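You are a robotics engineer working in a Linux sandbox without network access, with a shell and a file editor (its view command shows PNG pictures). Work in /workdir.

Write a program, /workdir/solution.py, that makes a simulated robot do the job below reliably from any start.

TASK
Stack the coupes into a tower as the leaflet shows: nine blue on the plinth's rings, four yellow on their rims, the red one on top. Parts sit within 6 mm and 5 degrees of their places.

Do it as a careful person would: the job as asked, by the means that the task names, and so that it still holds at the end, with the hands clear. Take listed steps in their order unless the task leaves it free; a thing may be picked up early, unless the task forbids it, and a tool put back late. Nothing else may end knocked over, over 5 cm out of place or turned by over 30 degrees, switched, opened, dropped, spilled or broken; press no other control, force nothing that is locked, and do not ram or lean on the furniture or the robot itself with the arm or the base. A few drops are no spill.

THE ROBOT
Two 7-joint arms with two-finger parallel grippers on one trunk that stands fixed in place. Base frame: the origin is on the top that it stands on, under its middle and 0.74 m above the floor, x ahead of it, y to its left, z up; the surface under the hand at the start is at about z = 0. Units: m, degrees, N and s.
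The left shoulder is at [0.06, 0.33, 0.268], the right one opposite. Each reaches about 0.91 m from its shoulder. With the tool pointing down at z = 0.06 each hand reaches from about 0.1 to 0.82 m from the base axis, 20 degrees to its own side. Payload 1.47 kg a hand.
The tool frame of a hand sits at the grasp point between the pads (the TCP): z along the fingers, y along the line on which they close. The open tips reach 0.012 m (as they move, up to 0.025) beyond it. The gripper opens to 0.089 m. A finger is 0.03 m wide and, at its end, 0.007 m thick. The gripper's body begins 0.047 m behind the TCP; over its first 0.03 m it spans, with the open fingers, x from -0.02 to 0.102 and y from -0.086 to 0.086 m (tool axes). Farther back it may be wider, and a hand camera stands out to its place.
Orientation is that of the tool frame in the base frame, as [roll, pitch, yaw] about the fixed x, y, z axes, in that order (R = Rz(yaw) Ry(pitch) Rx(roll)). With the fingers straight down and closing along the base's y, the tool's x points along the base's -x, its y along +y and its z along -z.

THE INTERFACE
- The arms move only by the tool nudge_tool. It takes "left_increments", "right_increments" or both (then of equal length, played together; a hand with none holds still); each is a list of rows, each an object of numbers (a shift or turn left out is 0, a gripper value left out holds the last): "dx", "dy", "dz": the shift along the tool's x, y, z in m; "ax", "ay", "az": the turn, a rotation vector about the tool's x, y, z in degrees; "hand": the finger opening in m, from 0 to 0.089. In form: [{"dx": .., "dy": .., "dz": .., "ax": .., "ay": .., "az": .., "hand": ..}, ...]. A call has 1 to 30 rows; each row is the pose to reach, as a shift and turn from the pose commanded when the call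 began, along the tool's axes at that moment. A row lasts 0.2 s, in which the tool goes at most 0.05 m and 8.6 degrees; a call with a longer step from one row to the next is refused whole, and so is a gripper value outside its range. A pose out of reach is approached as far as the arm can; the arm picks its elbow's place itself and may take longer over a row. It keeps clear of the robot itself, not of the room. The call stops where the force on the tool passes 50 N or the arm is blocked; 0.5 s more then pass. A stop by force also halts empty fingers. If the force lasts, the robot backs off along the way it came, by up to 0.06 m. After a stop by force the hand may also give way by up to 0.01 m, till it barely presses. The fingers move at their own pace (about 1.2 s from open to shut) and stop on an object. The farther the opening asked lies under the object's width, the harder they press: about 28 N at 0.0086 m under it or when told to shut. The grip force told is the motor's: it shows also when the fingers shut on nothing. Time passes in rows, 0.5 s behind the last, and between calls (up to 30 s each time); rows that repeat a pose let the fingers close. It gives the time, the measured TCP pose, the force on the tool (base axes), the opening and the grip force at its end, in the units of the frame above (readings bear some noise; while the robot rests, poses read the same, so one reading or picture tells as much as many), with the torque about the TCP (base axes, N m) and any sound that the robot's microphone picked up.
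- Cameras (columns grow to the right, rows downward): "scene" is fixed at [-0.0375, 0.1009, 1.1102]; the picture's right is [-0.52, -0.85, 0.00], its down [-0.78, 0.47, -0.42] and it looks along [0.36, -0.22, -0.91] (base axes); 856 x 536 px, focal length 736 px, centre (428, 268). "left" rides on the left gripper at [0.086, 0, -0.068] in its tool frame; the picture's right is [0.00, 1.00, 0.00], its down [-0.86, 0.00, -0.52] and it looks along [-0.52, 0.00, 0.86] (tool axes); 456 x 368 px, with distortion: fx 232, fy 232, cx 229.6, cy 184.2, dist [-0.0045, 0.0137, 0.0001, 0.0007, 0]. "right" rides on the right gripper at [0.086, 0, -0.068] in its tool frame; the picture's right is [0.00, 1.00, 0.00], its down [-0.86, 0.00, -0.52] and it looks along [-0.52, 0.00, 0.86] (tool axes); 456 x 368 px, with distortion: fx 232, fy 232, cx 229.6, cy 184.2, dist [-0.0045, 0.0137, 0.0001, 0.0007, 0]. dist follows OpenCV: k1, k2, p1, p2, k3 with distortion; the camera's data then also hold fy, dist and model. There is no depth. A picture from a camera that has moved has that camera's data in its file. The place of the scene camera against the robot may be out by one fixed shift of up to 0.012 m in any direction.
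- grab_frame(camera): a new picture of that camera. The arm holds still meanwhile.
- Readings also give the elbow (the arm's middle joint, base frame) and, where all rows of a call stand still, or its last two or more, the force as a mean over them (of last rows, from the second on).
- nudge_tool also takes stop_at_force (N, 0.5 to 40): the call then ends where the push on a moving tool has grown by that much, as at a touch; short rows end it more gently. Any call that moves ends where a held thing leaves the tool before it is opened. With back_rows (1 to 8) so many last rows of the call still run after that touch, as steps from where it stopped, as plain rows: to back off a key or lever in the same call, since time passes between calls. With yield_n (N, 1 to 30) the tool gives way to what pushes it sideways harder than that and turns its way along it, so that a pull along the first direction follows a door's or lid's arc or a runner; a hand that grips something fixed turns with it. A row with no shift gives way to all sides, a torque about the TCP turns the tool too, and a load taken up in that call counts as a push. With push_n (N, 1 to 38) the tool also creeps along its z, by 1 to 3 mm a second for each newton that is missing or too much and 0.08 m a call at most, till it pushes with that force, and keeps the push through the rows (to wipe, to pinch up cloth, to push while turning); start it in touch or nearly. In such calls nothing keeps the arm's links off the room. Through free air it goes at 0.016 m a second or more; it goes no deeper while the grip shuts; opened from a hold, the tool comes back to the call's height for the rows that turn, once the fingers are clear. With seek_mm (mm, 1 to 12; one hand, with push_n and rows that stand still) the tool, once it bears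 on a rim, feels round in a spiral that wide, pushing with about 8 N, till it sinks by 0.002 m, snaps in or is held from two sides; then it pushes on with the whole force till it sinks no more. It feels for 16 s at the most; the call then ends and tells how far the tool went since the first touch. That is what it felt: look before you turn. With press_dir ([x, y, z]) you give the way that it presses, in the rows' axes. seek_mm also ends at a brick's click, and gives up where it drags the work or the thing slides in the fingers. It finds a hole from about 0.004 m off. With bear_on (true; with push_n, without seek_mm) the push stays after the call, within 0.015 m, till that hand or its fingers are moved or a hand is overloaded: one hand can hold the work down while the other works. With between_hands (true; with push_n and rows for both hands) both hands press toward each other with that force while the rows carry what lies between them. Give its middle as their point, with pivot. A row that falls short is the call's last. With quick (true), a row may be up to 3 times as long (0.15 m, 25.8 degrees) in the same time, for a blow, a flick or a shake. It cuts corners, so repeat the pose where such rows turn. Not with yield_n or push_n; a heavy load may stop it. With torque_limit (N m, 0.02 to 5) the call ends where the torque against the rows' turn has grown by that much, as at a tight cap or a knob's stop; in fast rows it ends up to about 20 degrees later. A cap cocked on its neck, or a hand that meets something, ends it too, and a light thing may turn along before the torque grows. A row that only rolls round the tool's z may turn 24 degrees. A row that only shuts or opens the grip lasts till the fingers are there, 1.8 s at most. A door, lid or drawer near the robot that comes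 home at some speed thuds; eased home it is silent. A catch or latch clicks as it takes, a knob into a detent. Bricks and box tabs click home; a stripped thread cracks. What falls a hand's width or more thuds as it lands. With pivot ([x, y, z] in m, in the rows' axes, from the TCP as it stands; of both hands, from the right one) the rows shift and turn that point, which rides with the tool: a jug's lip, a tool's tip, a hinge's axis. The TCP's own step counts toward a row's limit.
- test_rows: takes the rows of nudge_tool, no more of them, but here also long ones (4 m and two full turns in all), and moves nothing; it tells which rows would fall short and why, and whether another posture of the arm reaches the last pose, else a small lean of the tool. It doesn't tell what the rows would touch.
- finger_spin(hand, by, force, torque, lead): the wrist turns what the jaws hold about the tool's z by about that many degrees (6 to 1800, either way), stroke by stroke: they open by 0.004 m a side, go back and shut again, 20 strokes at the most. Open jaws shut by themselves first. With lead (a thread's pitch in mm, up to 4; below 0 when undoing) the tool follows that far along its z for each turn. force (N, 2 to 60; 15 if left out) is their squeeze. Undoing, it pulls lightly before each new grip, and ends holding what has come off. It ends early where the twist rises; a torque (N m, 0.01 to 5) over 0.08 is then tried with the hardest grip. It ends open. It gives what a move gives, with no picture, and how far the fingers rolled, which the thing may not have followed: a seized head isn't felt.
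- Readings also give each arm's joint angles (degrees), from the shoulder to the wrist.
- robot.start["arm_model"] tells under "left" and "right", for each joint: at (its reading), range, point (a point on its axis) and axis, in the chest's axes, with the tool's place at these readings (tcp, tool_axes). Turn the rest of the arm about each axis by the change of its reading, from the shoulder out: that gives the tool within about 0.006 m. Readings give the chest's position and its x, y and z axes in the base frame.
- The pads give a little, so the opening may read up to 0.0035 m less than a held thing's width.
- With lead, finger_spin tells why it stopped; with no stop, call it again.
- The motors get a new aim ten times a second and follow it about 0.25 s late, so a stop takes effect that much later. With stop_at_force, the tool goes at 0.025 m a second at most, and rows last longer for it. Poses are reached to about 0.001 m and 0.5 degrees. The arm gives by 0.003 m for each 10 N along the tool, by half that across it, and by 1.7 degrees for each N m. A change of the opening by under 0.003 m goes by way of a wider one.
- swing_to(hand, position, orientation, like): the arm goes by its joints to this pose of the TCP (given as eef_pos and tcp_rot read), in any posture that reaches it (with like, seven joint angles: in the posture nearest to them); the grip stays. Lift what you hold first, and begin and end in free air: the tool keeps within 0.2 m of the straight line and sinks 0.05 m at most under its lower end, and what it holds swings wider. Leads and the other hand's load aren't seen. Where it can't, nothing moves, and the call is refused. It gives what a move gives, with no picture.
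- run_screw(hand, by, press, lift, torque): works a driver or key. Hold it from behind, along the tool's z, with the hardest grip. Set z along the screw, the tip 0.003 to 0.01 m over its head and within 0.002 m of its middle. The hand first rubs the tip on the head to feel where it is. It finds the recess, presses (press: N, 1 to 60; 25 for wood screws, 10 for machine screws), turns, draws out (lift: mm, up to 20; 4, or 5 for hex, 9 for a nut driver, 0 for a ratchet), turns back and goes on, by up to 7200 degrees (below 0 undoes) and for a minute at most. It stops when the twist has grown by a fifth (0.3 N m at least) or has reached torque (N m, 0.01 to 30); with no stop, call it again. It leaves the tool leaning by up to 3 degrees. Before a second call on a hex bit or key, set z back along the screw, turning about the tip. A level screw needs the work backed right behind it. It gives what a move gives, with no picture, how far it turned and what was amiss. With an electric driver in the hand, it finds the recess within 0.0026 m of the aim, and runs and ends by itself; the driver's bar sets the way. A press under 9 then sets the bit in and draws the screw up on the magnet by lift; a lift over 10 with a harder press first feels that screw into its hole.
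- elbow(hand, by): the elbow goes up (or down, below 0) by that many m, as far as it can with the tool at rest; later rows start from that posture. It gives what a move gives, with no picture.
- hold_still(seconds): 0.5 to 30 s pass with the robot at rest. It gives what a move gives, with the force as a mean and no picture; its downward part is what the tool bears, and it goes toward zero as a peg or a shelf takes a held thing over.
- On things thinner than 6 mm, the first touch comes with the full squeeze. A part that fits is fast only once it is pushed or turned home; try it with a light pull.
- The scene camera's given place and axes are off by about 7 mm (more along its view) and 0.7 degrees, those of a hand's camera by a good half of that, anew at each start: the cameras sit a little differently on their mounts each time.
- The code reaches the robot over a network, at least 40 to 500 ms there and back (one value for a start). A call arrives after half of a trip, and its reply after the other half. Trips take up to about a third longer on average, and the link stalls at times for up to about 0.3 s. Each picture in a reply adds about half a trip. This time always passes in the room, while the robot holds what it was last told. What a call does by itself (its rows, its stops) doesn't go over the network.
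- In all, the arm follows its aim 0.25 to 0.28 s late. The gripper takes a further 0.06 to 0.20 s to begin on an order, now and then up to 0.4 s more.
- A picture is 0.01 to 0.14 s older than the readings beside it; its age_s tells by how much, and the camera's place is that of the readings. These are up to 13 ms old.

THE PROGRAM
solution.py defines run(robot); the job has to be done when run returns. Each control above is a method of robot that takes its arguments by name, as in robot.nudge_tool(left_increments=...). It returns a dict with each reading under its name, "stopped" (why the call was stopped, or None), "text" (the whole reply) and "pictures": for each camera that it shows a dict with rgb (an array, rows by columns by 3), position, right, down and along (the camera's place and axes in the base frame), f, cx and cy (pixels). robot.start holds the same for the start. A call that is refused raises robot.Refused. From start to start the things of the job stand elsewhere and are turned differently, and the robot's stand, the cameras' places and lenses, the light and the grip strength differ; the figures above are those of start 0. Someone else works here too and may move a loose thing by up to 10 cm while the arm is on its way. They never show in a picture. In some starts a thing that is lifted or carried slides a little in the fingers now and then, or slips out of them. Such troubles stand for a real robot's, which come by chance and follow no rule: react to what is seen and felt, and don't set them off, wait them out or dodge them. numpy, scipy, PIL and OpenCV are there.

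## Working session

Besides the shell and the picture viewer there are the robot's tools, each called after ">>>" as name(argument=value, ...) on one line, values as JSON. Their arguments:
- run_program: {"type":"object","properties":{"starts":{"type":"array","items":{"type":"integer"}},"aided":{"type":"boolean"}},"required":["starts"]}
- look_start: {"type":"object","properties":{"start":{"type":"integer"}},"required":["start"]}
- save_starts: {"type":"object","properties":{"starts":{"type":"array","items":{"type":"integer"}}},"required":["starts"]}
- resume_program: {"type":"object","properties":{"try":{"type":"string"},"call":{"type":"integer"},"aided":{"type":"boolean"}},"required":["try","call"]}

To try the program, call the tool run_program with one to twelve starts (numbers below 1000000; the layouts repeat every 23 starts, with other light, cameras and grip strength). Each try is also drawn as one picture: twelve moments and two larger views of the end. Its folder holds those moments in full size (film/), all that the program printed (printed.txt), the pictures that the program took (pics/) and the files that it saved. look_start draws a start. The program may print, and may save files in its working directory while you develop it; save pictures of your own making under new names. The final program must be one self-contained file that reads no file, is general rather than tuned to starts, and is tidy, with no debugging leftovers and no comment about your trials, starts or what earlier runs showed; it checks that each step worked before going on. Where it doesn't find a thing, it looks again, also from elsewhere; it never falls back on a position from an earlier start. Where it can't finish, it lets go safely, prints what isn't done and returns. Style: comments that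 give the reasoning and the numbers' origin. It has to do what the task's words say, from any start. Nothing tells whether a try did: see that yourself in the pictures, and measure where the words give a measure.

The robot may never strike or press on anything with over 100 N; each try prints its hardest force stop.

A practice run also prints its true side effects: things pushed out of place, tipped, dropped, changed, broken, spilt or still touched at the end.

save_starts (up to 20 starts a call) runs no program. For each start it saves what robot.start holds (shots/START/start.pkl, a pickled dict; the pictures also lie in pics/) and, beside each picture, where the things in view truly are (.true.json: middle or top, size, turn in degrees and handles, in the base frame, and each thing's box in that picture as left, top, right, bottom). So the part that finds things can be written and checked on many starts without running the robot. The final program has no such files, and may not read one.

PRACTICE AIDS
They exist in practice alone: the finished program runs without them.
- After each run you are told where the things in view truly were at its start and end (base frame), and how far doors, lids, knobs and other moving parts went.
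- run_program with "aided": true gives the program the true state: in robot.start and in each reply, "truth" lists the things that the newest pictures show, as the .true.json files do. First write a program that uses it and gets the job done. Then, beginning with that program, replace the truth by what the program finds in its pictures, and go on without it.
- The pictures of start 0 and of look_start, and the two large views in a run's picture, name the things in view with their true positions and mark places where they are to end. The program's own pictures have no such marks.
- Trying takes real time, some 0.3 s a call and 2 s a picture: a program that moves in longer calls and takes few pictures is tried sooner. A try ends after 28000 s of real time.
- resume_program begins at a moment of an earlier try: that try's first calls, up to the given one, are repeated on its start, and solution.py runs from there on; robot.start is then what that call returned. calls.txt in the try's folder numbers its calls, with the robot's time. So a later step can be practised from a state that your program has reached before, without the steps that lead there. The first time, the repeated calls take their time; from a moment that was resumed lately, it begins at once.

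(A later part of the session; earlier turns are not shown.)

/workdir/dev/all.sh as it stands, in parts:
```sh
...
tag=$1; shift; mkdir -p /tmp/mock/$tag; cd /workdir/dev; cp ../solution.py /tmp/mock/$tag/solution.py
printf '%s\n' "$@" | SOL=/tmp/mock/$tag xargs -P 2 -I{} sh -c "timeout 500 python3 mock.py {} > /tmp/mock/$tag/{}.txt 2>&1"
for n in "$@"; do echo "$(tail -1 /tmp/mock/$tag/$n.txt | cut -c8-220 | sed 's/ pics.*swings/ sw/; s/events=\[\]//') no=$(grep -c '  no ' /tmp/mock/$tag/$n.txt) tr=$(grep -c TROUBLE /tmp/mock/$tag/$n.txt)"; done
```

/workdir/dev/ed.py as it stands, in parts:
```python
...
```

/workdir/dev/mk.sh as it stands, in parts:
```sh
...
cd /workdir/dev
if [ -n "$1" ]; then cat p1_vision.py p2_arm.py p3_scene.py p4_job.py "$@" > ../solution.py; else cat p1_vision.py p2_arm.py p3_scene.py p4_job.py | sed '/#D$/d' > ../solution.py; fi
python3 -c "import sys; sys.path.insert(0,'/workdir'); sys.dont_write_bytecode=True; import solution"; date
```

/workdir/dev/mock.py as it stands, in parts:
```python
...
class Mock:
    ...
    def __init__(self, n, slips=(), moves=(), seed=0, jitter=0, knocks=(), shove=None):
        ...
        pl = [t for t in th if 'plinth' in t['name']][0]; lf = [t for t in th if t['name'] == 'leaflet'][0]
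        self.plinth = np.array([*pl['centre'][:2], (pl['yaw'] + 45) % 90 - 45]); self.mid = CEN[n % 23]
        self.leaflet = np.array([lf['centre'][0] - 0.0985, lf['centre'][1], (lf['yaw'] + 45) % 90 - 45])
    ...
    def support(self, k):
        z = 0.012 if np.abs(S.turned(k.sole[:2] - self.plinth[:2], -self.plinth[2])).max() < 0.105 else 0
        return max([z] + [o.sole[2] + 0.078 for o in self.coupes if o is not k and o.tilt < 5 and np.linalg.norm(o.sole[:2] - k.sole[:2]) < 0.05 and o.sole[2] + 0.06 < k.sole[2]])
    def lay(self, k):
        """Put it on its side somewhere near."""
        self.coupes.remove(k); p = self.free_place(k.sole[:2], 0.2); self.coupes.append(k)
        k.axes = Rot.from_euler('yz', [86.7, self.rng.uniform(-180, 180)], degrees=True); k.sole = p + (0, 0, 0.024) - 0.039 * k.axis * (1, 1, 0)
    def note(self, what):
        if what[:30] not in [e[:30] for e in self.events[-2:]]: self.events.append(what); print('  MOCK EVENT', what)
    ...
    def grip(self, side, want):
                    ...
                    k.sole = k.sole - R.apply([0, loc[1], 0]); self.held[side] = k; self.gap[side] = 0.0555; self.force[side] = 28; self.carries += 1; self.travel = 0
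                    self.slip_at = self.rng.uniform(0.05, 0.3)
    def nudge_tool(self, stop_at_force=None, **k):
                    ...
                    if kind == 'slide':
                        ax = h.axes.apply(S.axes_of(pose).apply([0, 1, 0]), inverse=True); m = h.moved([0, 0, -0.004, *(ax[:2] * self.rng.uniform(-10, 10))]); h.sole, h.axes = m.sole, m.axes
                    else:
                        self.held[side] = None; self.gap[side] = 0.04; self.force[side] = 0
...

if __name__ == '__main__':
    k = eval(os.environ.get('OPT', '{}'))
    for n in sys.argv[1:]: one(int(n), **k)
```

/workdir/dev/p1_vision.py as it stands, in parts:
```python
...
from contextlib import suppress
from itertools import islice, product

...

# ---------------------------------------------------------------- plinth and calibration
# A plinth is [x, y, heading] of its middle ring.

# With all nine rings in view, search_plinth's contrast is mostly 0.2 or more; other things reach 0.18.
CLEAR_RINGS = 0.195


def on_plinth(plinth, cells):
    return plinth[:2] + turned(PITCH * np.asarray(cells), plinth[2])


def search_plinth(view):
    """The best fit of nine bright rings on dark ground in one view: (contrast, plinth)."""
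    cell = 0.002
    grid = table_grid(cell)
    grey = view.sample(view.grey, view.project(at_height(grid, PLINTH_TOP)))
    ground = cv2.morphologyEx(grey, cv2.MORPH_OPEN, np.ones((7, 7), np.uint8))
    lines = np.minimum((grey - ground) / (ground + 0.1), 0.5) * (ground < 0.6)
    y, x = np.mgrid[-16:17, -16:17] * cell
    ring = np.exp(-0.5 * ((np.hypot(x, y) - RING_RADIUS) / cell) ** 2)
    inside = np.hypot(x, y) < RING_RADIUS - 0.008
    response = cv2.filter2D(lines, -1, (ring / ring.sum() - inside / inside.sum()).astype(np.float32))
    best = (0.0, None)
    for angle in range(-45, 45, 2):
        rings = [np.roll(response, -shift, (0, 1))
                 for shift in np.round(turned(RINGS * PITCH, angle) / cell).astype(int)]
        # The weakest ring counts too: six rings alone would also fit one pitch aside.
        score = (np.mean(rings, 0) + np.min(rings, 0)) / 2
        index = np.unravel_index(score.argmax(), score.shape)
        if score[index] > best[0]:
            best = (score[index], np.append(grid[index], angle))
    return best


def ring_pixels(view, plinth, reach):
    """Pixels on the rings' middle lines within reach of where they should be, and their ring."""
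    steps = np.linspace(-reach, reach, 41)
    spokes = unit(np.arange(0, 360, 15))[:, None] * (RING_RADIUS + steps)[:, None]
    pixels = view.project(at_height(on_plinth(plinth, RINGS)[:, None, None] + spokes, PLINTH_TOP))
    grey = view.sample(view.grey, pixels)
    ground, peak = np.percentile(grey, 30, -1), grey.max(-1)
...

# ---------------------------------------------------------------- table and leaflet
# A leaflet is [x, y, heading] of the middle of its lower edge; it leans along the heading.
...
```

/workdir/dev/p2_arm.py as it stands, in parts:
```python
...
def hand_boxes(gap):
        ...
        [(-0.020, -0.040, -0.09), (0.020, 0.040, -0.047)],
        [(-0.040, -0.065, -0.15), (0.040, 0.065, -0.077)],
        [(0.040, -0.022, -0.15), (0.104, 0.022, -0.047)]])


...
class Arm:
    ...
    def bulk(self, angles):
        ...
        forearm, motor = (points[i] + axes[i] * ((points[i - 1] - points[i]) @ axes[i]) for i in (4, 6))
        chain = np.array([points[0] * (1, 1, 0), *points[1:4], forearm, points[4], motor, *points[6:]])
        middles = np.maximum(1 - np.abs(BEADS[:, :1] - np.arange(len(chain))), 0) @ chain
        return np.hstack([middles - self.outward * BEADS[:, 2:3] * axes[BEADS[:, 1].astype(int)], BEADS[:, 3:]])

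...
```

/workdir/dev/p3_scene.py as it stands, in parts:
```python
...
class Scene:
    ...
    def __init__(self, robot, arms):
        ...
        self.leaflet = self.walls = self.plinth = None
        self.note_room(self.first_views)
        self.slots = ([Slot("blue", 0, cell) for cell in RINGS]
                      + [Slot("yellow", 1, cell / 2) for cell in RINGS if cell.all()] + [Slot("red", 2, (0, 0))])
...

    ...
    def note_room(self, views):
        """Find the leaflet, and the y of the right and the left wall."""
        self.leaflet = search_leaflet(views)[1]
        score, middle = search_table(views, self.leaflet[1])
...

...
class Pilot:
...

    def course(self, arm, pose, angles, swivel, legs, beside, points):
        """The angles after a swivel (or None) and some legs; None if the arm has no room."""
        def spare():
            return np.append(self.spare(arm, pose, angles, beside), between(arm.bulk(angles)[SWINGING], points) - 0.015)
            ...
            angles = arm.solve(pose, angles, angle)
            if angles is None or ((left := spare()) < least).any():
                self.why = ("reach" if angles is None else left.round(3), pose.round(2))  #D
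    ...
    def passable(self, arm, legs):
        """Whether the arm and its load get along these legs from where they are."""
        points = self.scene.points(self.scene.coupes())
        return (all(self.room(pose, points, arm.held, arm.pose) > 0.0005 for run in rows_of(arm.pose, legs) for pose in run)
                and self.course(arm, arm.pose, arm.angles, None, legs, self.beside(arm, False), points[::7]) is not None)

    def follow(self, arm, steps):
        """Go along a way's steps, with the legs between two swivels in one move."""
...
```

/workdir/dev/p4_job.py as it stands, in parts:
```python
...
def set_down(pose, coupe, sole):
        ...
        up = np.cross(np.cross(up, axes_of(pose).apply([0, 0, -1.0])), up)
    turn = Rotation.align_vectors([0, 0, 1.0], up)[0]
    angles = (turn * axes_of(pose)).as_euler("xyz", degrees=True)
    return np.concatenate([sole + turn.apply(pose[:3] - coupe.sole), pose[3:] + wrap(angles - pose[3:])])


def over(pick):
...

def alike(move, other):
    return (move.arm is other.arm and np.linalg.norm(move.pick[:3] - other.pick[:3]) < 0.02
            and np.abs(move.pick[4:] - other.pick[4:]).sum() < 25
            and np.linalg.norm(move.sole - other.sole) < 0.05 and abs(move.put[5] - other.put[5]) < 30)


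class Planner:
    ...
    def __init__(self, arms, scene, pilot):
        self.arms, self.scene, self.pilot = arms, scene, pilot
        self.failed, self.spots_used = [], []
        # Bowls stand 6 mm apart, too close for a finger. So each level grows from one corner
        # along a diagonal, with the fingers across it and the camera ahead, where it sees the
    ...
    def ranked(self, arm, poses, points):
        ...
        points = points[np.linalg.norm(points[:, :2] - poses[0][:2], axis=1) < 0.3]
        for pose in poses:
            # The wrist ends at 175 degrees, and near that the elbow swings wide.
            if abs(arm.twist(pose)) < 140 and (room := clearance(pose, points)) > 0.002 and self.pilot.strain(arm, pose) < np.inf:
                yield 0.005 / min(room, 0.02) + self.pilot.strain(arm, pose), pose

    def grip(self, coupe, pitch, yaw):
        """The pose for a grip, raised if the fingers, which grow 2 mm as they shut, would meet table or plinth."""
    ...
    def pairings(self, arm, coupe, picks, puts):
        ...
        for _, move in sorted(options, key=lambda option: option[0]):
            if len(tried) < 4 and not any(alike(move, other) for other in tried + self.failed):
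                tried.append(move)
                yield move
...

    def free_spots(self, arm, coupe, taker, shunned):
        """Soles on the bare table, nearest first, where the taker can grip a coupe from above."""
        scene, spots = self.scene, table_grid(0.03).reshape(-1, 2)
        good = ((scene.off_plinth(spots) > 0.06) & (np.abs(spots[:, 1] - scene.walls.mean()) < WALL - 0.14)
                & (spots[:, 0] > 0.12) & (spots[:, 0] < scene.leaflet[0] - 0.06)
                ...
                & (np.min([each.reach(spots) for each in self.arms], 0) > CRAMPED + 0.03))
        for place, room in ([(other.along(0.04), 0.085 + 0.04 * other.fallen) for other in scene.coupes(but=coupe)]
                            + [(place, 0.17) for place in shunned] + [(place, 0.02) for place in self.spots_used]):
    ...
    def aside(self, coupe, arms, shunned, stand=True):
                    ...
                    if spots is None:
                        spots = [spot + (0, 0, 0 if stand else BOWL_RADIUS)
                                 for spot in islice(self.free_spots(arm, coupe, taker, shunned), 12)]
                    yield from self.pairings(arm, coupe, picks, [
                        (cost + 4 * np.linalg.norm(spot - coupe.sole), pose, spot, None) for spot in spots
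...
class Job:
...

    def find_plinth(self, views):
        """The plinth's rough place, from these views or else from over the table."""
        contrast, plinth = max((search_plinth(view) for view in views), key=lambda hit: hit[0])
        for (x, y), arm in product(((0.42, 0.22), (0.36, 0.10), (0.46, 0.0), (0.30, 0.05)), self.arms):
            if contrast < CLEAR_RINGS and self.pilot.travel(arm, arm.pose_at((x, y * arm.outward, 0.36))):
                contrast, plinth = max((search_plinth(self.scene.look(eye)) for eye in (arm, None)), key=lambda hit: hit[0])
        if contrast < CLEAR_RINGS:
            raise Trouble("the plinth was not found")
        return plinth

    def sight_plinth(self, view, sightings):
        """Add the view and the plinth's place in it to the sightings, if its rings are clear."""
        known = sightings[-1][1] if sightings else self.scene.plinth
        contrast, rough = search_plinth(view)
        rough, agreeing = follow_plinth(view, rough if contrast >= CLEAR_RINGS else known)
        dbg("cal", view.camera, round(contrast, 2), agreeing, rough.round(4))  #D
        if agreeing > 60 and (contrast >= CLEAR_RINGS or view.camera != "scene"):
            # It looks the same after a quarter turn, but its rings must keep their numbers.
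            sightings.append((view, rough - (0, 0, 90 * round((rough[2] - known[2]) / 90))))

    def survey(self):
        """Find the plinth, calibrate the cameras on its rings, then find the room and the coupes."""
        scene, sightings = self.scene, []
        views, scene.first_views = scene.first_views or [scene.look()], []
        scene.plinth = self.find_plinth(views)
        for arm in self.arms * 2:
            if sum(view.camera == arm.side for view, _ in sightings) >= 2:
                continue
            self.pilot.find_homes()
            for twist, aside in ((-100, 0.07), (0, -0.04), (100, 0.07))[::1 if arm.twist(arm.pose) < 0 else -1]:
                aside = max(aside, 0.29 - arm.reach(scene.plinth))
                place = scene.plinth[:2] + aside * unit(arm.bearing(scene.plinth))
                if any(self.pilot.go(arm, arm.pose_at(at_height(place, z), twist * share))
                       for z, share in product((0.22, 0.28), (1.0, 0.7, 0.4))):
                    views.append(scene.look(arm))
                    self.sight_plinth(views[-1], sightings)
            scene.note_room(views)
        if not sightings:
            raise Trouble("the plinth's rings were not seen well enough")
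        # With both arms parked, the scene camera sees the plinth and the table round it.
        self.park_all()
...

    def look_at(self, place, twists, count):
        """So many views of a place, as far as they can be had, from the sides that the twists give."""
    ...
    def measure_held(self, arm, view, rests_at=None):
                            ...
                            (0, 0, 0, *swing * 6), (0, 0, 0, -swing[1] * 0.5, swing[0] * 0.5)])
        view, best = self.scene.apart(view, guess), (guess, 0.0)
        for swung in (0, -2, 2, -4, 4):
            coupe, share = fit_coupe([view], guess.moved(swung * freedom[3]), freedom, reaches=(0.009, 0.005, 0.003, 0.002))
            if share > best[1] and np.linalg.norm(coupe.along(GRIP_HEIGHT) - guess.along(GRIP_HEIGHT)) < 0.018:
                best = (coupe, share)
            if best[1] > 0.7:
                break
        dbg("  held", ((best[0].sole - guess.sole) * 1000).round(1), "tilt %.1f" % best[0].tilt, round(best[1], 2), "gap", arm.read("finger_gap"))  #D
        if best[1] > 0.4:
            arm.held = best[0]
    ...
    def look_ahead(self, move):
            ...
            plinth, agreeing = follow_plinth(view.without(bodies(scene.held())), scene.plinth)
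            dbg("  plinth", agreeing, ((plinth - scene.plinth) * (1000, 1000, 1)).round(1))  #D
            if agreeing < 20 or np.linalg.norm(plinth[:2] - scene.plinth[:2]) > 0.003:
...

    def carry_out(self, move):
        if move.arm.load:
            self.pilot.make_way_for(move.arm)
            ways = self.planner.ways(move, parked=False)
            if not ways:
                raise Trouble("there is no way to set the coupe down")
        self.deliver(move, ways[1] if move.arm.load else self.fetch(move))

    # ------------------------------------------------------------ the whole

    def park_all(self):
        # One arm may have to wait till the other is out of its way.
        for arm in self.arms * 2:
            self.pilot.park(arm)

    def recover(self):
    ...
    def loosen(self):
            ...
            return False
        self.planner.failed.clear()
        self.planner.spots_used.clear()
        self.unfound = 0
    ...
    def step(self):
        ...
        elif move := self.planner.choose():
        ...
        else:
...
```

```bash
cd /workdir/dev; mkdir -p v4; cp p*.py v4/; python3 - <<'E'
from ed import edit
s=open('p1_vision.py').read()
a=s.index('# ---------------------------------------------------------------- plinth and calibration'); b=s.index('# ---------------------------------------------------------------- table and leaflet')
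new='''# ---------------------------------------------------------------- plinth and calibration
# A plinth is [x, y, heading, z] of its middle ring.

def on_plinth(plinth, cells):
    return plinth[:2] + turned(PITCH * np.asarray(cells), plinth[2])


def search_plinth(view):
    """The plinth that best fits nine bright rings on dark ground in one view."""
    cell = 0.002
    grid = table_grid(cell)
    grey = view.sample(view.grey, view.project(at_height(grid, PLINTH_TOP)))
    ground = cv2.morphologyEx(grey, cv2.MORPH_OPEN, np.ones((7, 7), np.uint8))
    lines = np.minimum((grey - ground) / (ground + 0.1), 0.5) * (ground < 0.6)
    y, x = np.mgrid[-16:17, -16:17] * cell
    ring = np.exp(-0.5 * ((np.hypot(x, y) - RING_RADIUS) / cell) ** 2)
    inside = np.hypot(x, y) < RING_RADIUS - 0.008
    response = cv2.filter2D(lines, -1, (ring / ring.sum() - inside / inside.sum()).astype(np.float32))
    fits = []
    for angle in range(-45, 45, 2):
        rings = [np.roll(response, -shift, (0, 1))
                 for shift in np.round(turned(RINGS * PITCH, angle) / cell).astype(int)]
        # The weakest ring counts too: six rings alone would also fit one pitch aside.
        score = np.mean(rings, 0) + np.min(rings, 0)
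        fits.append((score.max(), *grid.reshape(-1, 2)[score.argmax()], angle, PLINTH_TOP))
    return np.array(max(fits)[1:])


def ring_pixels(view, plinth, reach):
    """Pixels on the rings' middle lines within reach of where they should be, and their ring."""
    steps = np.linspace(-reach, reach, 41)
    spokes = unit(np.arange(0, 360, 15))[:, None] * (RING_RADIUS + steps)[:, None]
    pixels = view.project(at_height(on_plinth(plinth, RINGS)[:, None, None] + spokes, plinth[3]))
    grey = view.sample(view.grey, pixels)
    ground, peak = np.percentile(grey, 30, -1), grey.max(-1)
    weight = np.maximum(grey - (ground + peak)[..., None] / 2, 0) + 1e-9
    weight /= weight.sum(-1, keepdims=True)
    middle = weight @ steps
    spread = np.sqrt((weight * (steps - middle[..., None]) ** 2).sum(-1))
    # A ring is one thin line with slate on both sides and no coupe in front.
    good = ((peak > 1.4 * ground + 0.05) & (spread < 0.0011) & (np.abs(middle) < reach - 0.0015)
            & (view.sample(view.clear, pixels).min(-1) > 0.99)
            & (view.sample(np.maximum.reduce(list(view.tint.values())), pixels)[..., [0, -1]].max(-1) < 0.5))
    return (weight[..., None] * pixels).sum(2)[good], np.nonzero(good)[0]


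def ring_errors(view, plinth, pixels, rings):
    """How far these pixels lie from their rings, in mm."""
    spokes = view.on_plane(pixels, plinth[3]) - on_plinth(plinth, RINGS)[rings]
    return (np.linalg.norm(spokes, axis=1) - RING_RADIUS) * 1000


def follow_plinth(view, plinth):
    """Refine the plinth in one view: (plinth, how many of the rings' 216 points agree).

    Its height is left free, for a camera's own may be out by 0.01 or more.
    """
    agreeing = 0
    for reach in (0.007, 0.005, 0.004, 0.004):
        found = ring_pixels(view, plinth, reach)
        if len(found[1]) < 20:
            return plinth, 0
        fit = least_squares(lambda p: np.append(ring_errors(view, p, *found), (p[3] - PLINTH_TOP) / 0.01), plinth,
                            x_scale=(1e-3, 1e-3, 1.0, 1e-3), loss="soft_l1", f_scale=0.4)
        plinth, agreeing = fit.x, int((np.abs(fit.fun[:-1]) < 1.0).sum())
    return plinth, agreeing


def plinth_in(view):
    """The plinth as this view shows it, or None. Six rings, or 144 points, would also fit one pitch aside."""
    plinth, agreeing = follow_plinth(view, search_plinth(view))
    dbg("cal", view.camera, agreeing, plinth.round(4))  #D
    return plinth if agreeing > 150 else None


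def calibrate(sightings):
    """Fit the cameras' mounts and the plinth to (view, the plinth in that view) pairs.

    Turning the wrist between views shows a mount's shift; moving sideways shows its turn.
    Returns the plinth, the mounts by camera and the rings' typical error in mm.
    """
    cameras = sorted({view.camera for view, _ in sightings})
    first = sightings[0][1][:3]
    # The plinth looks the same after a quarter turn, but its rings must keep their numbers.
    found = [ring_pixels(view, plinth - (0, 0, 90 * round((plinth[2] - first[2]) / 90), 0), 0.004)
             for view, plinth in sightings]
    # The mounts' stated errors, 4 mm and 0.4 degrees, hold what the views leave open.
    spread = np.tile([0.004] * 3 + [np.radians(0.4)] * 3, len(cameras))

    def errors(values):
        mounts = dict(zip(cameras, values[3:].reshape(-1, 6)))
        parts = [values[3:] / spread]
        for (view, _), points in zip(sightings, found):
            view.remount(mounts[view.camera])
            parts.append(ring_errors(view, np.append(values[:3], PLINTH_TOP), *points))
        return np.concatenate(parts)

    fit = least_squares(errors, np.append(first, np.zeros(len(spread))), loss="soft_l1", f_scale=0.5,
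                        x_scale=np.append((1e-3, 1e-3, 0.1), spread / 4))
    typical = np.median(np.abs(errors(fit.x)))
    return np.append(fit.x[:3], PLINTH_TOP), dict(zip(cameras, fit.x[3:].reshape(-1, 6))), typical


'''
open('p1_vision.py','w').write(s[:a]+new+s[b:])

edit('p3_scene.py','''        self.note_room(self.first_views)
''','''        self.note_room([])
''','''        """Find the leaflet, and the y of the right and the left wall."""
        self.leaflet''','''        """Find the leaflet, and the y of the right and the left wall, in the first views and these."""
        views = list(dict.fromkeys(self.first_views + views))
        self.leaflet''',
'''    def course(self, arm, pose, angles, swivel, legs, beside, points):
        """The angles after a swivel (or None) and some legs; None if the arm has no room."""
''','''    def course(self, arm, pose, angles, swivel, legs, beside, points, give=0.0):
        """The angles after a swivel (or None) and some legs; None if the arm has no room."""
''', "((left := spare()) < least).any()", "((left := spare()) < least - give).any()",
'''        """Whether the arm and its load get along these legs from where they are."""
''','''        """Whether the arm and its load get along these legs, which differ a little from a planned way."""
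''',"self.course(arm, arm.pose, arm.angles, None, legs, self.beside(arm, False), points[::7]) is not None)\n\n    def follow", "self.course(arm, arm.pose, arm.angles, None, legs, self.beside(arm, False), points[::7], 0.004) is not None)\n\n    def follow")

edit('p2_arm.py',"[(-0.040, -0.065, -0.15), (0.040, 0.065, -0.077)],","[(-0.052, -0.070, -0.15), (0.052, 0.070, -0.075)],")

s=open('p4_job.py').read()
a=s.index('    def find_plinth(self, views):'); b=s.index('    def look_at(self')
new='''    def find_plinth(self, views):
        """The plinth's rough place, from these views or else from over the table."""
        def more_views():
            for (x, y), arm in product(((0.42, 0.22), (0.36, 0.10), (0.46, 0.0), (0.30, 0.05)), self.arms):
                if self.pilot.travel(arm, arm.pose_at((x, y * arm.outward, 0.36))):
                    yield self.scene.look(arm)
                    yield self.scene.look()

        for view in chain(views, more_views()):
            if (plinth := plinth_in(view)) is not None:
                return plinth
        raise Trouble("the plinth was not found")

    def circle_plinth(self, arm, height):
        """Three views of the plinth from this arm's hand, as far as they can be had."""
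        plinth, views = self.scene.plinth, []
        for twist, aside in ((-100, 0.07), (0, -0.04), (100, 0.07))[::1 if arm.twist(arm.pose) < 0 else -1]:
            place = plinth[:2] + max(aside, 0.29 - arm.reach(plinth)) * unit(arm.bearing(plinth))
            if any(self.pilot.go(arm, arm.pose_at(at_height(place, z), twist * share))
                   for z, share in product((height, height + 0.06), (1.0, 0.7, 0.4))):
                views.append(self.scene.look(arm))
        return views

    def survey(self):
        """Find the plinth, calibrate the cameras on its rings, then find the room and the coupes."""
        scene, sightings = self.scene, []
        views = list(scene.first_views) if scene.plinth is None else [scene.look()]
        scene.plinth = self.find_plinth(views)

        def take(fresh):
            views.extend(fresh)
            sightings.extend((view, plinth) for view in fresh if (plinth := plinth_in(view)) is not None)
            scene.note_room(views)

        for height, arm in product((0.22, 0.27), self.arms):
            if sum(view.camera == arm.side for view, _ in sightings) < 2:
                self.pilot.find_homes()
                take(self.circle_plinth(arm, height))
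        if not sightings:
            raise Trouble("the plinth's rings were not seen well enough")
        # With both arms parked, the scene camera sees the plinth and the table round it.
        self.park_all()
        take([scene.look()])
        plinth, mounts, error = calibrate(sightings)
        # Views that belong together fit to about 0.2 mm.
        if error > 0.6:
            raise Trouble("the views of the plinth's rings don't agree")
        scene.plinth = plinth
        scene.mounts.update(mounts)
        for view in views:
            view.remount(scene.mounts[view.camera])
        scene.note_room(views)
        self.pilot.find_homes()
        for view in views:
            scene.note_coupes(view)
        self.planner = Planner(self.arms, scene, self.pilot)
        dbg(f"plinth at {scene.plinth.round(4)}, rings fit to {error:.2f} mm; leaflet at {scene.leaflet.round(3)}; middle {scene.walls.mean():.3f}", {c: (m * (1000, 1000, 1000, 57, 57, 57)).round(1).tolist() for c, m in mounts.items()})  #D

'''
open('p4_job.py','w').write(s[:a]+new+s[b:])
edit('p1_vision.py','from itertools import islice, product','from itertools import chain, islice, product')
edit('p2_arm.py','''        chain = np.array([points[0] * (1, 1, 0), *points[1:4], forearm, points[4], motor, *points[6:]])
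        middles = np.maximum(1 - np.abs(BEADS[:, :1] - np.arange(len(chain))), 0) @ chain
''','''        marks = np.array([points[0] * (1, 1, 0), *points[1:4], forearm, points[4], motor, *points[6:]])
        middles = np.maximum(1 - np.abs(BEADS[:, :1] - np.arange(len(marks))), 0) @ marks
''')
edit('p4_job.py',"((plinth - scene.plinth) * (1000, 1000, 1))","((plinth - scene.plinth) * (1000, 1000, 1, 1000))",
'''    turn = Rotation.align_vectors([0, 0, 1.0], up)[0]
''','''    turn = Rotation.align_vectors([0, 0, 1.0], up)[0]
    if turn.magnitude() < np.radians(3):
        # That is within the error of measuring it, and a coupe rights itself from so little.
        turn = Rotation.identity()
''',
'''def alike(move, other):
    return (move.arm is other.arm and np.linalg.norm(move.pick[:3] - other.pick[:3]) < 0.02
            and np.abs(move.pick[4:] - other.pick[4:]).sum() < 25
            and np.linalg.norm(move.sole - other.sole) < 0.05 and abs(move.put[5] - other.put[5]) < 30)
''','''def alike(pose, other, distance, angle):
    return np.linalg.norm(pose[:3] - other[:3]) < distance and np.abs(pose[4:] - other[4:]).sum() < angle
''',
'''        self.failed, self.spots_used = [], []
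''','''        self.failed = {arm: [] for arm in arms}   # picks and puts that went wrong
        self.spots_used = []
''',
'''        for pose in poses:
            # The wrist ends at 175 degrees, and near that the elbow swings wide.
            if abs(arm.twist(pose)) < 140 and (room := clearance(pose, points)) > 0.002 and self.pilot.strain(arm, pose) < np.inf:
                yield''','''        for pose in poses:
            # The wrist ends at 175 degrees, and near that the elbow swings wide.
            if abs(arm.twist(pose)) > 140 or any(alike(pose, other, 0.02, 17) for other in self.failed[arm]):
                continue
            if (room := clearance(pose, points)) > 0.002 and self.pilot.strain(arm, pose) < np.inf:
                yield''',
'''            if len(tried) < 4 and not any(alike(move, other) for other in tried + self.failed):
''','''            if len(tried) < 4 and not any(alike(move.pick, other.pick, 0.02, 25) and alike(move.put, other.put, 0.05, 30)
                                          for other in tried):
''',
'''    def free_spots(self, arm, coupe, taker, shunned):
        """Soles on the bare table, nearest first, where the taker can grip a coupe from above."""
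        scene, spots = self.scene, table_grid(0.03).reshape(-1, 2)
        good = ((scene.off_plinth(spots) > 0.06) &''','''    def free_spots(self, arm, coupe, taker, shunned, extra):
        """Soles on the bare table, nearest first, with extra room round them, where the taker can grip a coupe."""
        scene, spots = self.scene, table_grid(0.03).reshape(-1, 2)
        good = ((scene.off_plinth(spots) > 0.06 + extra) &''',
"0.085 + 0.04 * other.fallen)","0.085 + extra + 0.04 * other.fallen)",
'''                        spots = [spot + (0, 0, 0 if stand else BOWL_RADIUS)
                                 for spot in islice(self.free_spots(arm, coupe, taker, shunned), 12)]
''','''                        # On its side, a coupe reaches 0.055 further from its sole.
                        spots = [spot + (0, 0, 0 if stand else BOWL_RADIUS)
                                 for spot in islice(self.free_spots(arm, coupe, taker, shunned, 0 if stand else 0.045), 12)]
''',
'''        self.planner.failed.clear()
''','''        self.planner.failed = {arm: [] for arm in self.arms}
''',
'''            # A move that goes wrong stays on this list, so that the next try differs.
            self.planner.failed.append(move)
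            self.carry_out(move)
            self.planner.failed.pop()
''','''            self.carry_out(move)
''',
'''    def carry_out(self, move):
        if move.arm.load:
            self.pilot.make_way_for(move.arm)
            ways = self.planner.ways(move, parked=False)
            if not ways:
                raise Trouble("there is no way to set the coupe down")
        self.deliver(move, ways[1] if move.arm.load else self.fetch(move))
''','''    def carry_out(self, move):
        arm, failed = move.arm, self.planner.failed[move.arm]
        try:
            if arm.load:
                self.pilot.make_way_for(arm)
                ways = self.planner.ways(move, parked=False)
                if not ways:
                    raise Trouble("there is no way to set the coupe down")
            self.deliver(move, ways[1] if arm.load else self.fetch(move))
        except self.mishaps:
            # The next try must differ, unless the coupe just slipped out.
            if arm.holding or not arm.load:
                failed.append(move.put if arm.load else move.pick)
            raise
''',
'''        view, best = self.scene.apart(view, guess), (guess, 0.0)
        for swung in (0, -2, 2, -4, 4):
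            coupe, share = fit_coupe([view], guess.moved(swung * freedom[3]), freedom, reaches=(0.009, 0.005, 0.003, 0.002))
            if share > best[1] and np.linalg.norm(coupe.along(GRIP_HEIGHT) - guess.along(GRIP_HEIGHT)) < 0.018:
                best = (coupe, share)
''','''        view, best = self.scene.apart(view, guess), (guess, 0.0)
        for slid, swung in ((0, 0), (-2.5, 0), (2, 0), (0, -2), (0, 2), (0, -4), (0, 4)):
            coupe, share = fit_coupe([view], guess.moved(slid * freedom[2] + swung * freedom[3]), freedom,
                                     reaches=(0.009, 0.005, 0.003, 0.002))
            # A bowl alone fits at any tilt, so a swing needs more of the outline to be believed.
            share -= 0.3 * (coupe.axis @ guess.axis < np.cos(np.radians(6)))
            if share > best[1] and np.linalg.norm(coupe.along(GRIP_HEIGHT) - guess.along(GRIP_HEIGHT)) < 0.024:
                best = (coupe, share)
''')
E
sed -i 's/self.plinth = np.array(\[\*pl/self.plinth = np.array([*pl/' mock.py; ./mk.sh dbg.py; cat > t10.py <<'E'
import sys, types, glob, os, views as V, numpy as np, cv2, lg, c as C
from multiprocessing import Pool
S=V.S; S.dbg=lambda *a:None
def saved(n):
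    st=C.start(n); rob=types.SimpleNamespace(start=st); arms=[S.Arm(rob,s) for s in ('left','right')]
    sc=object.__new__(S.Scene); sc.arms=arms; sc.white={c:S.white_of(p['rgb']) for c,p in st['pictures'].items()}; sc.mounts={c:np.zeros(6) for c in sc.white}
    pl=[t for t in C.truth(n) if 'plinth' in t['name']][0]['centre']; out=[]
    for a in (None,*arms):
        v=sc.view(a,st['pictures']); p,k=S.follow_plinth(v,S.search_plinth(v)); out.append((k,round(1000*np.linalg.norm(p[:2]-pl[:2])),round(1000*(p[3]-.012))))
    return n,out
if __name__=='__main__':
    res=Pool(2).map(saved,range(63))
    print('none:',[(n,o) for n,o in res if max(k for k,_,_ in o)<=150]); al=[x for _,o in res for x in o]
    print('wrong:',sorted([x for x in al if x[1]>45])[-8:]); print('right:',sorted([x for x in al if x[1]<=45]))
E
time python3 t10.py
```

```text
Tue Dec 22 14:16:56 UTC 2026
none: [(24, [(128, 54, 13), (0, 341, 0), (0, 335, 0)]), (27, [(51, 17, 20), (111, 52, 5), (117, 61, -2)])]
wrong: [(117, 64, -4), (118, 54, 1), (119, 60, -4), (127, 58, 2), (128, 54, 13), (128, 63, 2), (141, 55, 4), (143, 66, 0)]
right: [(51, 17, 20), (87, 8, 23), (106, 4, -3), (106, 5, 1), (130, 3, 2), (131, 1, 3), (131, 11, 3), (132, 3, -2), (134, 5, 4), (140, 6, -3), (147, 5, -4), (147, 8, 14), (152, 1, 1), (152, 2, -6), (153, 14, -9), (156, 3, 5), (159, 4, -4), (163, 0, 0), (163, 17, 15), (169, 6, -1), (172, 2, -2), (177, 4, 3), (177, 6, -7), (181, 5, 1), (183, 13, 14), (187, 2, 11), (190, 4, 0), (193, 6, 1), (193, 9, 1), (193, 9, 13), (194, 5, 6), (195, 5, -4), (202, 5, -6), (204, 1, 1), (206, 2, -8), (208, 23, 5), (209, 7, 5), (209, 12, 8), (213, 4, 0), (213, 7, 4), (214, 7, 14), (215, 6, 6), (215, 9, -5), (216, 3, -8), (216, 3, -6), (216, 3, -3), (216, 3, 1), (216, 3, 2), (216, 4, 0), (216, 4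, 1), (216, 4, 17), (216, 4, 18), (216, 4, 21), (216, 5, -5), (216, 5, 11), (216, 5, 14), (216, 6, 8), (216, 6, 15), (216, 7, 7), (216, 8, 1), (216, 8, 14), (216, 9, 0), (216, 9, 16), (216, 10, -2), (216, 10, 4), (216, 10, 9), (216, 10, 13), (216, 11, 4), (216, 11, 6), (216, 11, 7), (216, 11, 10), (216, 11, 13), (216, 12, 15), (216, 13, 1), (216, 13, 12), (216, 14, 2), (216, 14, 13), (216, 14, 17), (216, 15, 19), (216, 16, -8), (216, 17, -6), (216, 18, 4), (216, 19, 13), (216, 19, 16), (216, 19, 32), (216, 22, 1), (216, 24, 9), (216, 24, 13), (216, 25, 4), (216, 26, 13)]
real	0m36.296s
user	1m3.865s
sys	0m6.809s
```

```bash
cd /workdir/dev; python3 - <<'E'
from ed import edit
s=open('views.py').read()
a=s.index('        sight = []'); b=s.index('    def at(self')
s=s[:a]+'''        vs = [self.view(i) for i in self.calls if L[i][1]['camera'] != 'scene' and i < 45][:6] + [self.view(i) for i in self.calls[:10] if L[i][1]['camera'] == 'scene'][-1:]
        self.counts = [S.follow_plinth(v, S.search_plinth(v))[1] for v in vs]
        sight = [(v, p) for v in vs if (p := S.plinth_in(v)) is not None]
        self.scene.plinth, m, self.err = S.calibrate(sight); self.scene.mounts.update(m)
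'''+s[b:]
s=s.replace("S.OUT = None","S.OUT = None; S.dbg = lambda *a: None")
open('views.py','w').write(s)
E
cat > t11.py <<'E'
import glob, os, re, views as V, numpy as np
from multiprocessing import Pool
S=V.S
def one(run):
    R=V.Run(run); pl=[t for t in R.L[0][2]['truth'] if 'plinth' in t['name']][0]
    out=f"{run} {R.counts} err {R.err:.2f} d {((R.scene.plinth[:2]-pl['centre'][:2])*1000).round(1)} " + ' '.join(str((m*(1000,1000,1000,57,57,57)).round(1)) for c,m in R.scene.mounts.items() if c!='scene')
    f=f'/workdir/runs/{run}/dbg.txt'
    for l in [l for l in open(f) if '   plinth' in l][:1] if os.path.exists(f) else []:
        i=int(l[1:l.index(']')]); v=R.view(i); p,k=S.follow_plinth(v,R.scene.plinth); out+=f' ahead {k} {((p-R.scene.plinth)*(1000,1000,1,1000)).round(1)}'
    return out
if __name__=='__main__':
    for o in Pool(2).imap(one,[os.path.basename(d) for d in sorted(glob.glob('/workdir/runs/01[4-7]_start*')) if os.path.exists(d+'/log.pkl')]): print(o)
E
python3 t11.py
```

```text
014_start115 [208, 198, 209, 209, 192, 211, 206] err 0.21 d [-0.4  0.8] [-0.1  3.5  6.2 -0.2 -0.2 -0.4] [-0.6  0.1 -0.8  0.4  0.1 -0.3]
014_start116 [216, 206, 216, 210, 216, 208, 206] err 0.22 d [ 0.7 -0.6] [-1.6  2.6  8.4  0.5  0.   0.7] [ 1.7 -3.  -1.6 -0.3 -0.2  0.2]
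014_start120 [196, 146, 211, 216, 195, 209] err 0.09 d [ 0.1 -0.6] [ 3.2  4.2  1.2 -0.2 -0.  -0. ] [ 0.2  4.4 -1.1  0.2  0.8 -0.5]
014_start121 [210, 216, 211, 216, 203, 213] err 0.17 d [-0.3  0.7] [-0.7 -1.6 -1.7 -0.4 -0.4 -0.5] [ 0.8  0.   2.1  0.4  0.6 -0.3]
014_start123 [205, 198, 213, 207, 216, 209, 191] err 0.21 d [-1.   0.9] [ 2.2  4.   9.7 -0.  -0.2 -0.2] [-0.3 -1.3  3.3  0.  -0.1 -0.2]
014_start126 [107, 154, 214, 216, 202, 211, 164] err 0.09 d [ 0.3 -1.9] [0. 0. 0. 0. 0. 0.] [ 0.5 -0.4  0.5 -0.3  0.   0.4]
014_start127 [213, 203, 210] err 0.05 d [-0.7  0.9] [0. 0. 0. 0. 0. 0.] [ 0.4 -0.3 -5.3  0.1  0.  -0.2]
014_start128 [216, 206, 216, 207, 208, 211, 197] err 0.18 d [-0.2  0.4] [ 1.3 -2.3  7.1  0.3 -0.1  0.4] [ 1.  -3.1 -2.9  0.1 -0.4  0.5]
014_start133 [216, 198, 216, 216, 197, 209, 189] err 0.17 d [0.4 0.4] [0.5 0.8 4.3 0.  0.  0.3] [ 0.8 -1.2  4.   0.1 -0.3  0.1]
014_start134 [216, 204, 210] err 0.06 d [-0.3 -0.8] [0. 0. 0. 0. 0. 0.] [-2.5  1.6 -8.9  0.1 -0.1 -0.1]
014_start135 [208, 207, 207, 199, 195, 214, 119] err 0.21 d [-0.6 -0. ] [-1.4  0.2  6.5 -0.3 -0.3  0. ] [ 6.4  2.3  6.5  0.4 -0.   0. ]
014_start136 [211, 199, 211, 209, 216, 208, 176] err 0.14 d [-0.5  0.1] [-0.9  2.1  7.  -0.   0.3 -0.3] [ 0.1 -0.1 -4.9  0.5  0.3 -0.4]
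016_start140 [216, 207, 207, 216, 190, 210, 216] err 0.17 d [-0.2  0.3] [ 1.5 -0.7 -0.7 -0.3  0.   0.2] [-0.3 -2.4  3.4  0.1 -0.  -0. ] ahead 143 [-0.3  0.2  0.  -0.4]
017_start128 [216, 198, 209, 205, 209, 216, 215] err 0.16 d [-0.1  0.4] [ 0.9 -2.4  6.9  0.3 -0.2  0.4] [ 0.7 -3.  -3.3  0.  -0.5  0.5] ahead 146 [0.5 0.2 0.  0.7]
017_start141 [216, 206, 206, 210, 216, 215, 216] err 0.19 d [-0.5  0.9] [  0.9  -0.7 -10.9   0.3   0.1  -0.3] [ 2.4 -1.  -0.7 -0.1  0.4 -0. ] ahead 148 [ 0.5 -0.4 -0.1 -0.8]
017_start142 [216, 198, 214, 212, 203, 209, 216] err 0.16 d [-0.3  0. ] [ 0.  -2.9  6.9 -0.1  0.1 -0.2] [-4.4 -3.4 -0.5  0.   0.2  0.5] ahead 144 [ 0.2  0.1  0.1 -0.1]
017_start145 [216, 206, 205, 213, 177, 211, 216] err 0.23 d [-0.3  0.5] [-0.6  3.3 -1.8  0.5 -0.3  0.3] [-1.7 -3.1 -2.6  0.1  0.   0.8] ahead 142 [ 0.3 -0.4 -0.  -0.4]
017_start147 [210, 205, 214, 216, 204, 206, 215] err 0.18 d [-0.   0.2] [-2.8 -2.3 -1.6  0.3 -0.5 -0.3] [ 7.2 -2.9 -3.6  0.2 -0.1  0.2] ahead 146 [ 0.1  0.  -0.1 -0.6]
017_start148 [204, 201, 206, 212, 206, 207, 216] err 0.18 d [ 1.4 -0.1] [ 4.7  2.2  1.4  0.  -0.1  0.6] [ 2.7  3.3  4.1 -0.1  0.1  0.2] ahead 143 [-0.9 -0.2  0.  -0.3]
017_start152 [216, 200, 195, 210, 191, 210, 216] err 0.18 d [1.  0.7] [-4.5 -0.4 -2.   0.5 -0.2  0.1] [-0.1  1.5 14.3 -0.1  0.   0.5] ahead 138 [-0.2 -0.2  0.1  0.1]
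017_start153 [212, 208, 209, 216, 195, 205] err 0.23 d [-0.6  0.6] [ 2.7 -0.9  5.5  0.2  0.3 -0.2] [-1.4  2.3 -8.1  0.7  0.1  0. ]
017_start154 [209, 202, 216, 211, 206, 213, 181] err 0.25 d [-0.4  0.7] [-2.5 -2.  -2.8  0.1 -0.2 -0.2] [ 0.5 -2.7  2.   0.4  0.2 -0.5] ahead 146 [ 0.4 -0.5 -0.1 -0.4]
017_start155 [209, 205, 213, 216, 205, 210, 216] err 0.14 d [ 0.6 -0.7] [ 0.5 -2.4 -7.  -0.1 -0.4  0.1] [ 0.5  2.  -6.1  0.2  0.2  0.6] ahead 146 [-0.2  0.1 -0.   0.5]
017_start160 [216, 182, 208, 202, 194, 216, 216] err 0.18 d [ 0.4 -0.4] [1.9 2.6 6.3 0.3 0.2 0.2] [ 5.6  5.9 -3.1 -0.1 -0.1  0.4] ahead 143 [ 0.4 -0.4 -0.   0.8]
```

```bash
cd /workdir/dev; python3 mklay.py | tail -3; python3 - <<'E'
from ed import edit
edit('mock.py','''                        ax = h.axes.apply(S.axes_of(pose).apply([0, 1, 0]), inverse=True); m = h.moved([0, 0, -0.004, *(ax[:2] * self.rng.uniform(-10, 10))]); h.sole, h.axes = m.sole, m.axes
''','''                        ax = h.axes.apply(S.axes_of(pose).apply([0, 1, 0]), inverse=True); m = h.moved([0, 0, self.rng.uniform(-0.016, 0.007), *(ax[:2] * self.rng.uniform(-3, 3))]); h.sole, h.axes = m.sole, m.axes
''','''        self.coupes.remove(k); p = self.free_place(k.sole[:2], 0.2); self.coupes.append(k)
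        k.axes = Rot.from_euler('yz', [86.7, self.rng.uniform(-180, 180)], degrees=True); k.sole = p + (0, 0, 0.024) - 0.039 * k.axis * (1, 1, 0)
''','''        near = k.sole[:2].copy(); others = np.vstack([o.shell() for o in self.coupes if o is not k] + [S.leaflet_sheet(self.leaflet, 0.01)])
        for n in range(1000):
            p = near + self.rng.normal(0, 0.08 + n / 2000, 2)
            k.axes = Rot.from_euler('yz', [86.7, self.rng.uniform(-180, 180)], degrees=True); k.sole = np.append(p, 0.024) - 0.039 * k.axis * (1, 1, 0)
            ends = np.array([k.along(0), k.along(0.078)])[:, :2]; off = np.abs(S.turned(ends - self.plinth[:2], -self.plinth[2])).max(1) - 0.105
            if off.max() < -0.003: k.sole[2] += 0.012
            elif off.min() < 0.03: continue
            if (0.0 < p[0] < self.leaflet[0] - 0.03 and abs(p[1] - self.mid) < 0.56 and min(np.linalg.norm(p - b) for b in ((.06, .33), (.06, -.33), (0, 0))) > 0.105
                and k.clearance(others) > 0.002): return
''','''        return max([z] + [o.sole[2] + 0.078''','''        if k.lying: return 0.012 * (np.abs(S.turned(k.shell()[:, :2] - self.plinth[:2], -self.plinth[2])).max(1)[k.shell()[:, 2] < k.shell()[:, 2].min() + 0.008] < 0.105).any()
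        return max([z] + [o.sole[2] + 0.078''',
"self.slip_at = self.rng.uniform(0.05, 0.3)","self.slip_at = self.rng.uniform(0.05, 0.5)",
'''if __name__ == '__main__':
''','''def fuzz(seed):
    r = np.random.default_rng(seed); n = int(r.integers(63))
    slips = {int(c): str(r.choice(['lie', 'stand', 'flip', 'slide'], p=[.6, .1, .05, .25])) for c in r.integers(1, 20, r.integers(1, 5))}
    knocks = {c: str(r.choice(['shift', 'lie', 'two'])) for c in slips if r.random() < 0.25}
    k = dict(seed=seed, slips=slips, knocks=knocks, moves=[int(c) for c in r.integers(0, 15, r.integers(3))], jitter=int(r.random() < 0.5))
    if r.random() < 0.08: k['shove'] = tuple(r.uniform(-0.04, 0.04, 2).round(3).tolist())
    print('FUZZ', n, k); return n, k

if __name__ == '__main__':
    if sys.argv[1][0] == 'f': n, k = fuzz(int(sys.argv[1][1:])); one(n, **k); sys.exit()
''')
E
sed -i 's/timeout 500/timeout 700/' all.sh; nohup ./all.sh f $(seq -f 'f%g' 1 50) > /tmp/f.out 2>&1 &
```

```text
{'0': 14, '1': 14, '5': 14, '6': 14, '8': 14, '11': 14, '12': 14, '13': 14, '18': 14, '19': 13, '20': 14, '21': 14, '2': 14, '3': 14, '4': 14, '7': 14, '9': 14, '10': 14, '14': 14, '15': 14, '16': 14, '17': 14, '22': 14}
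```

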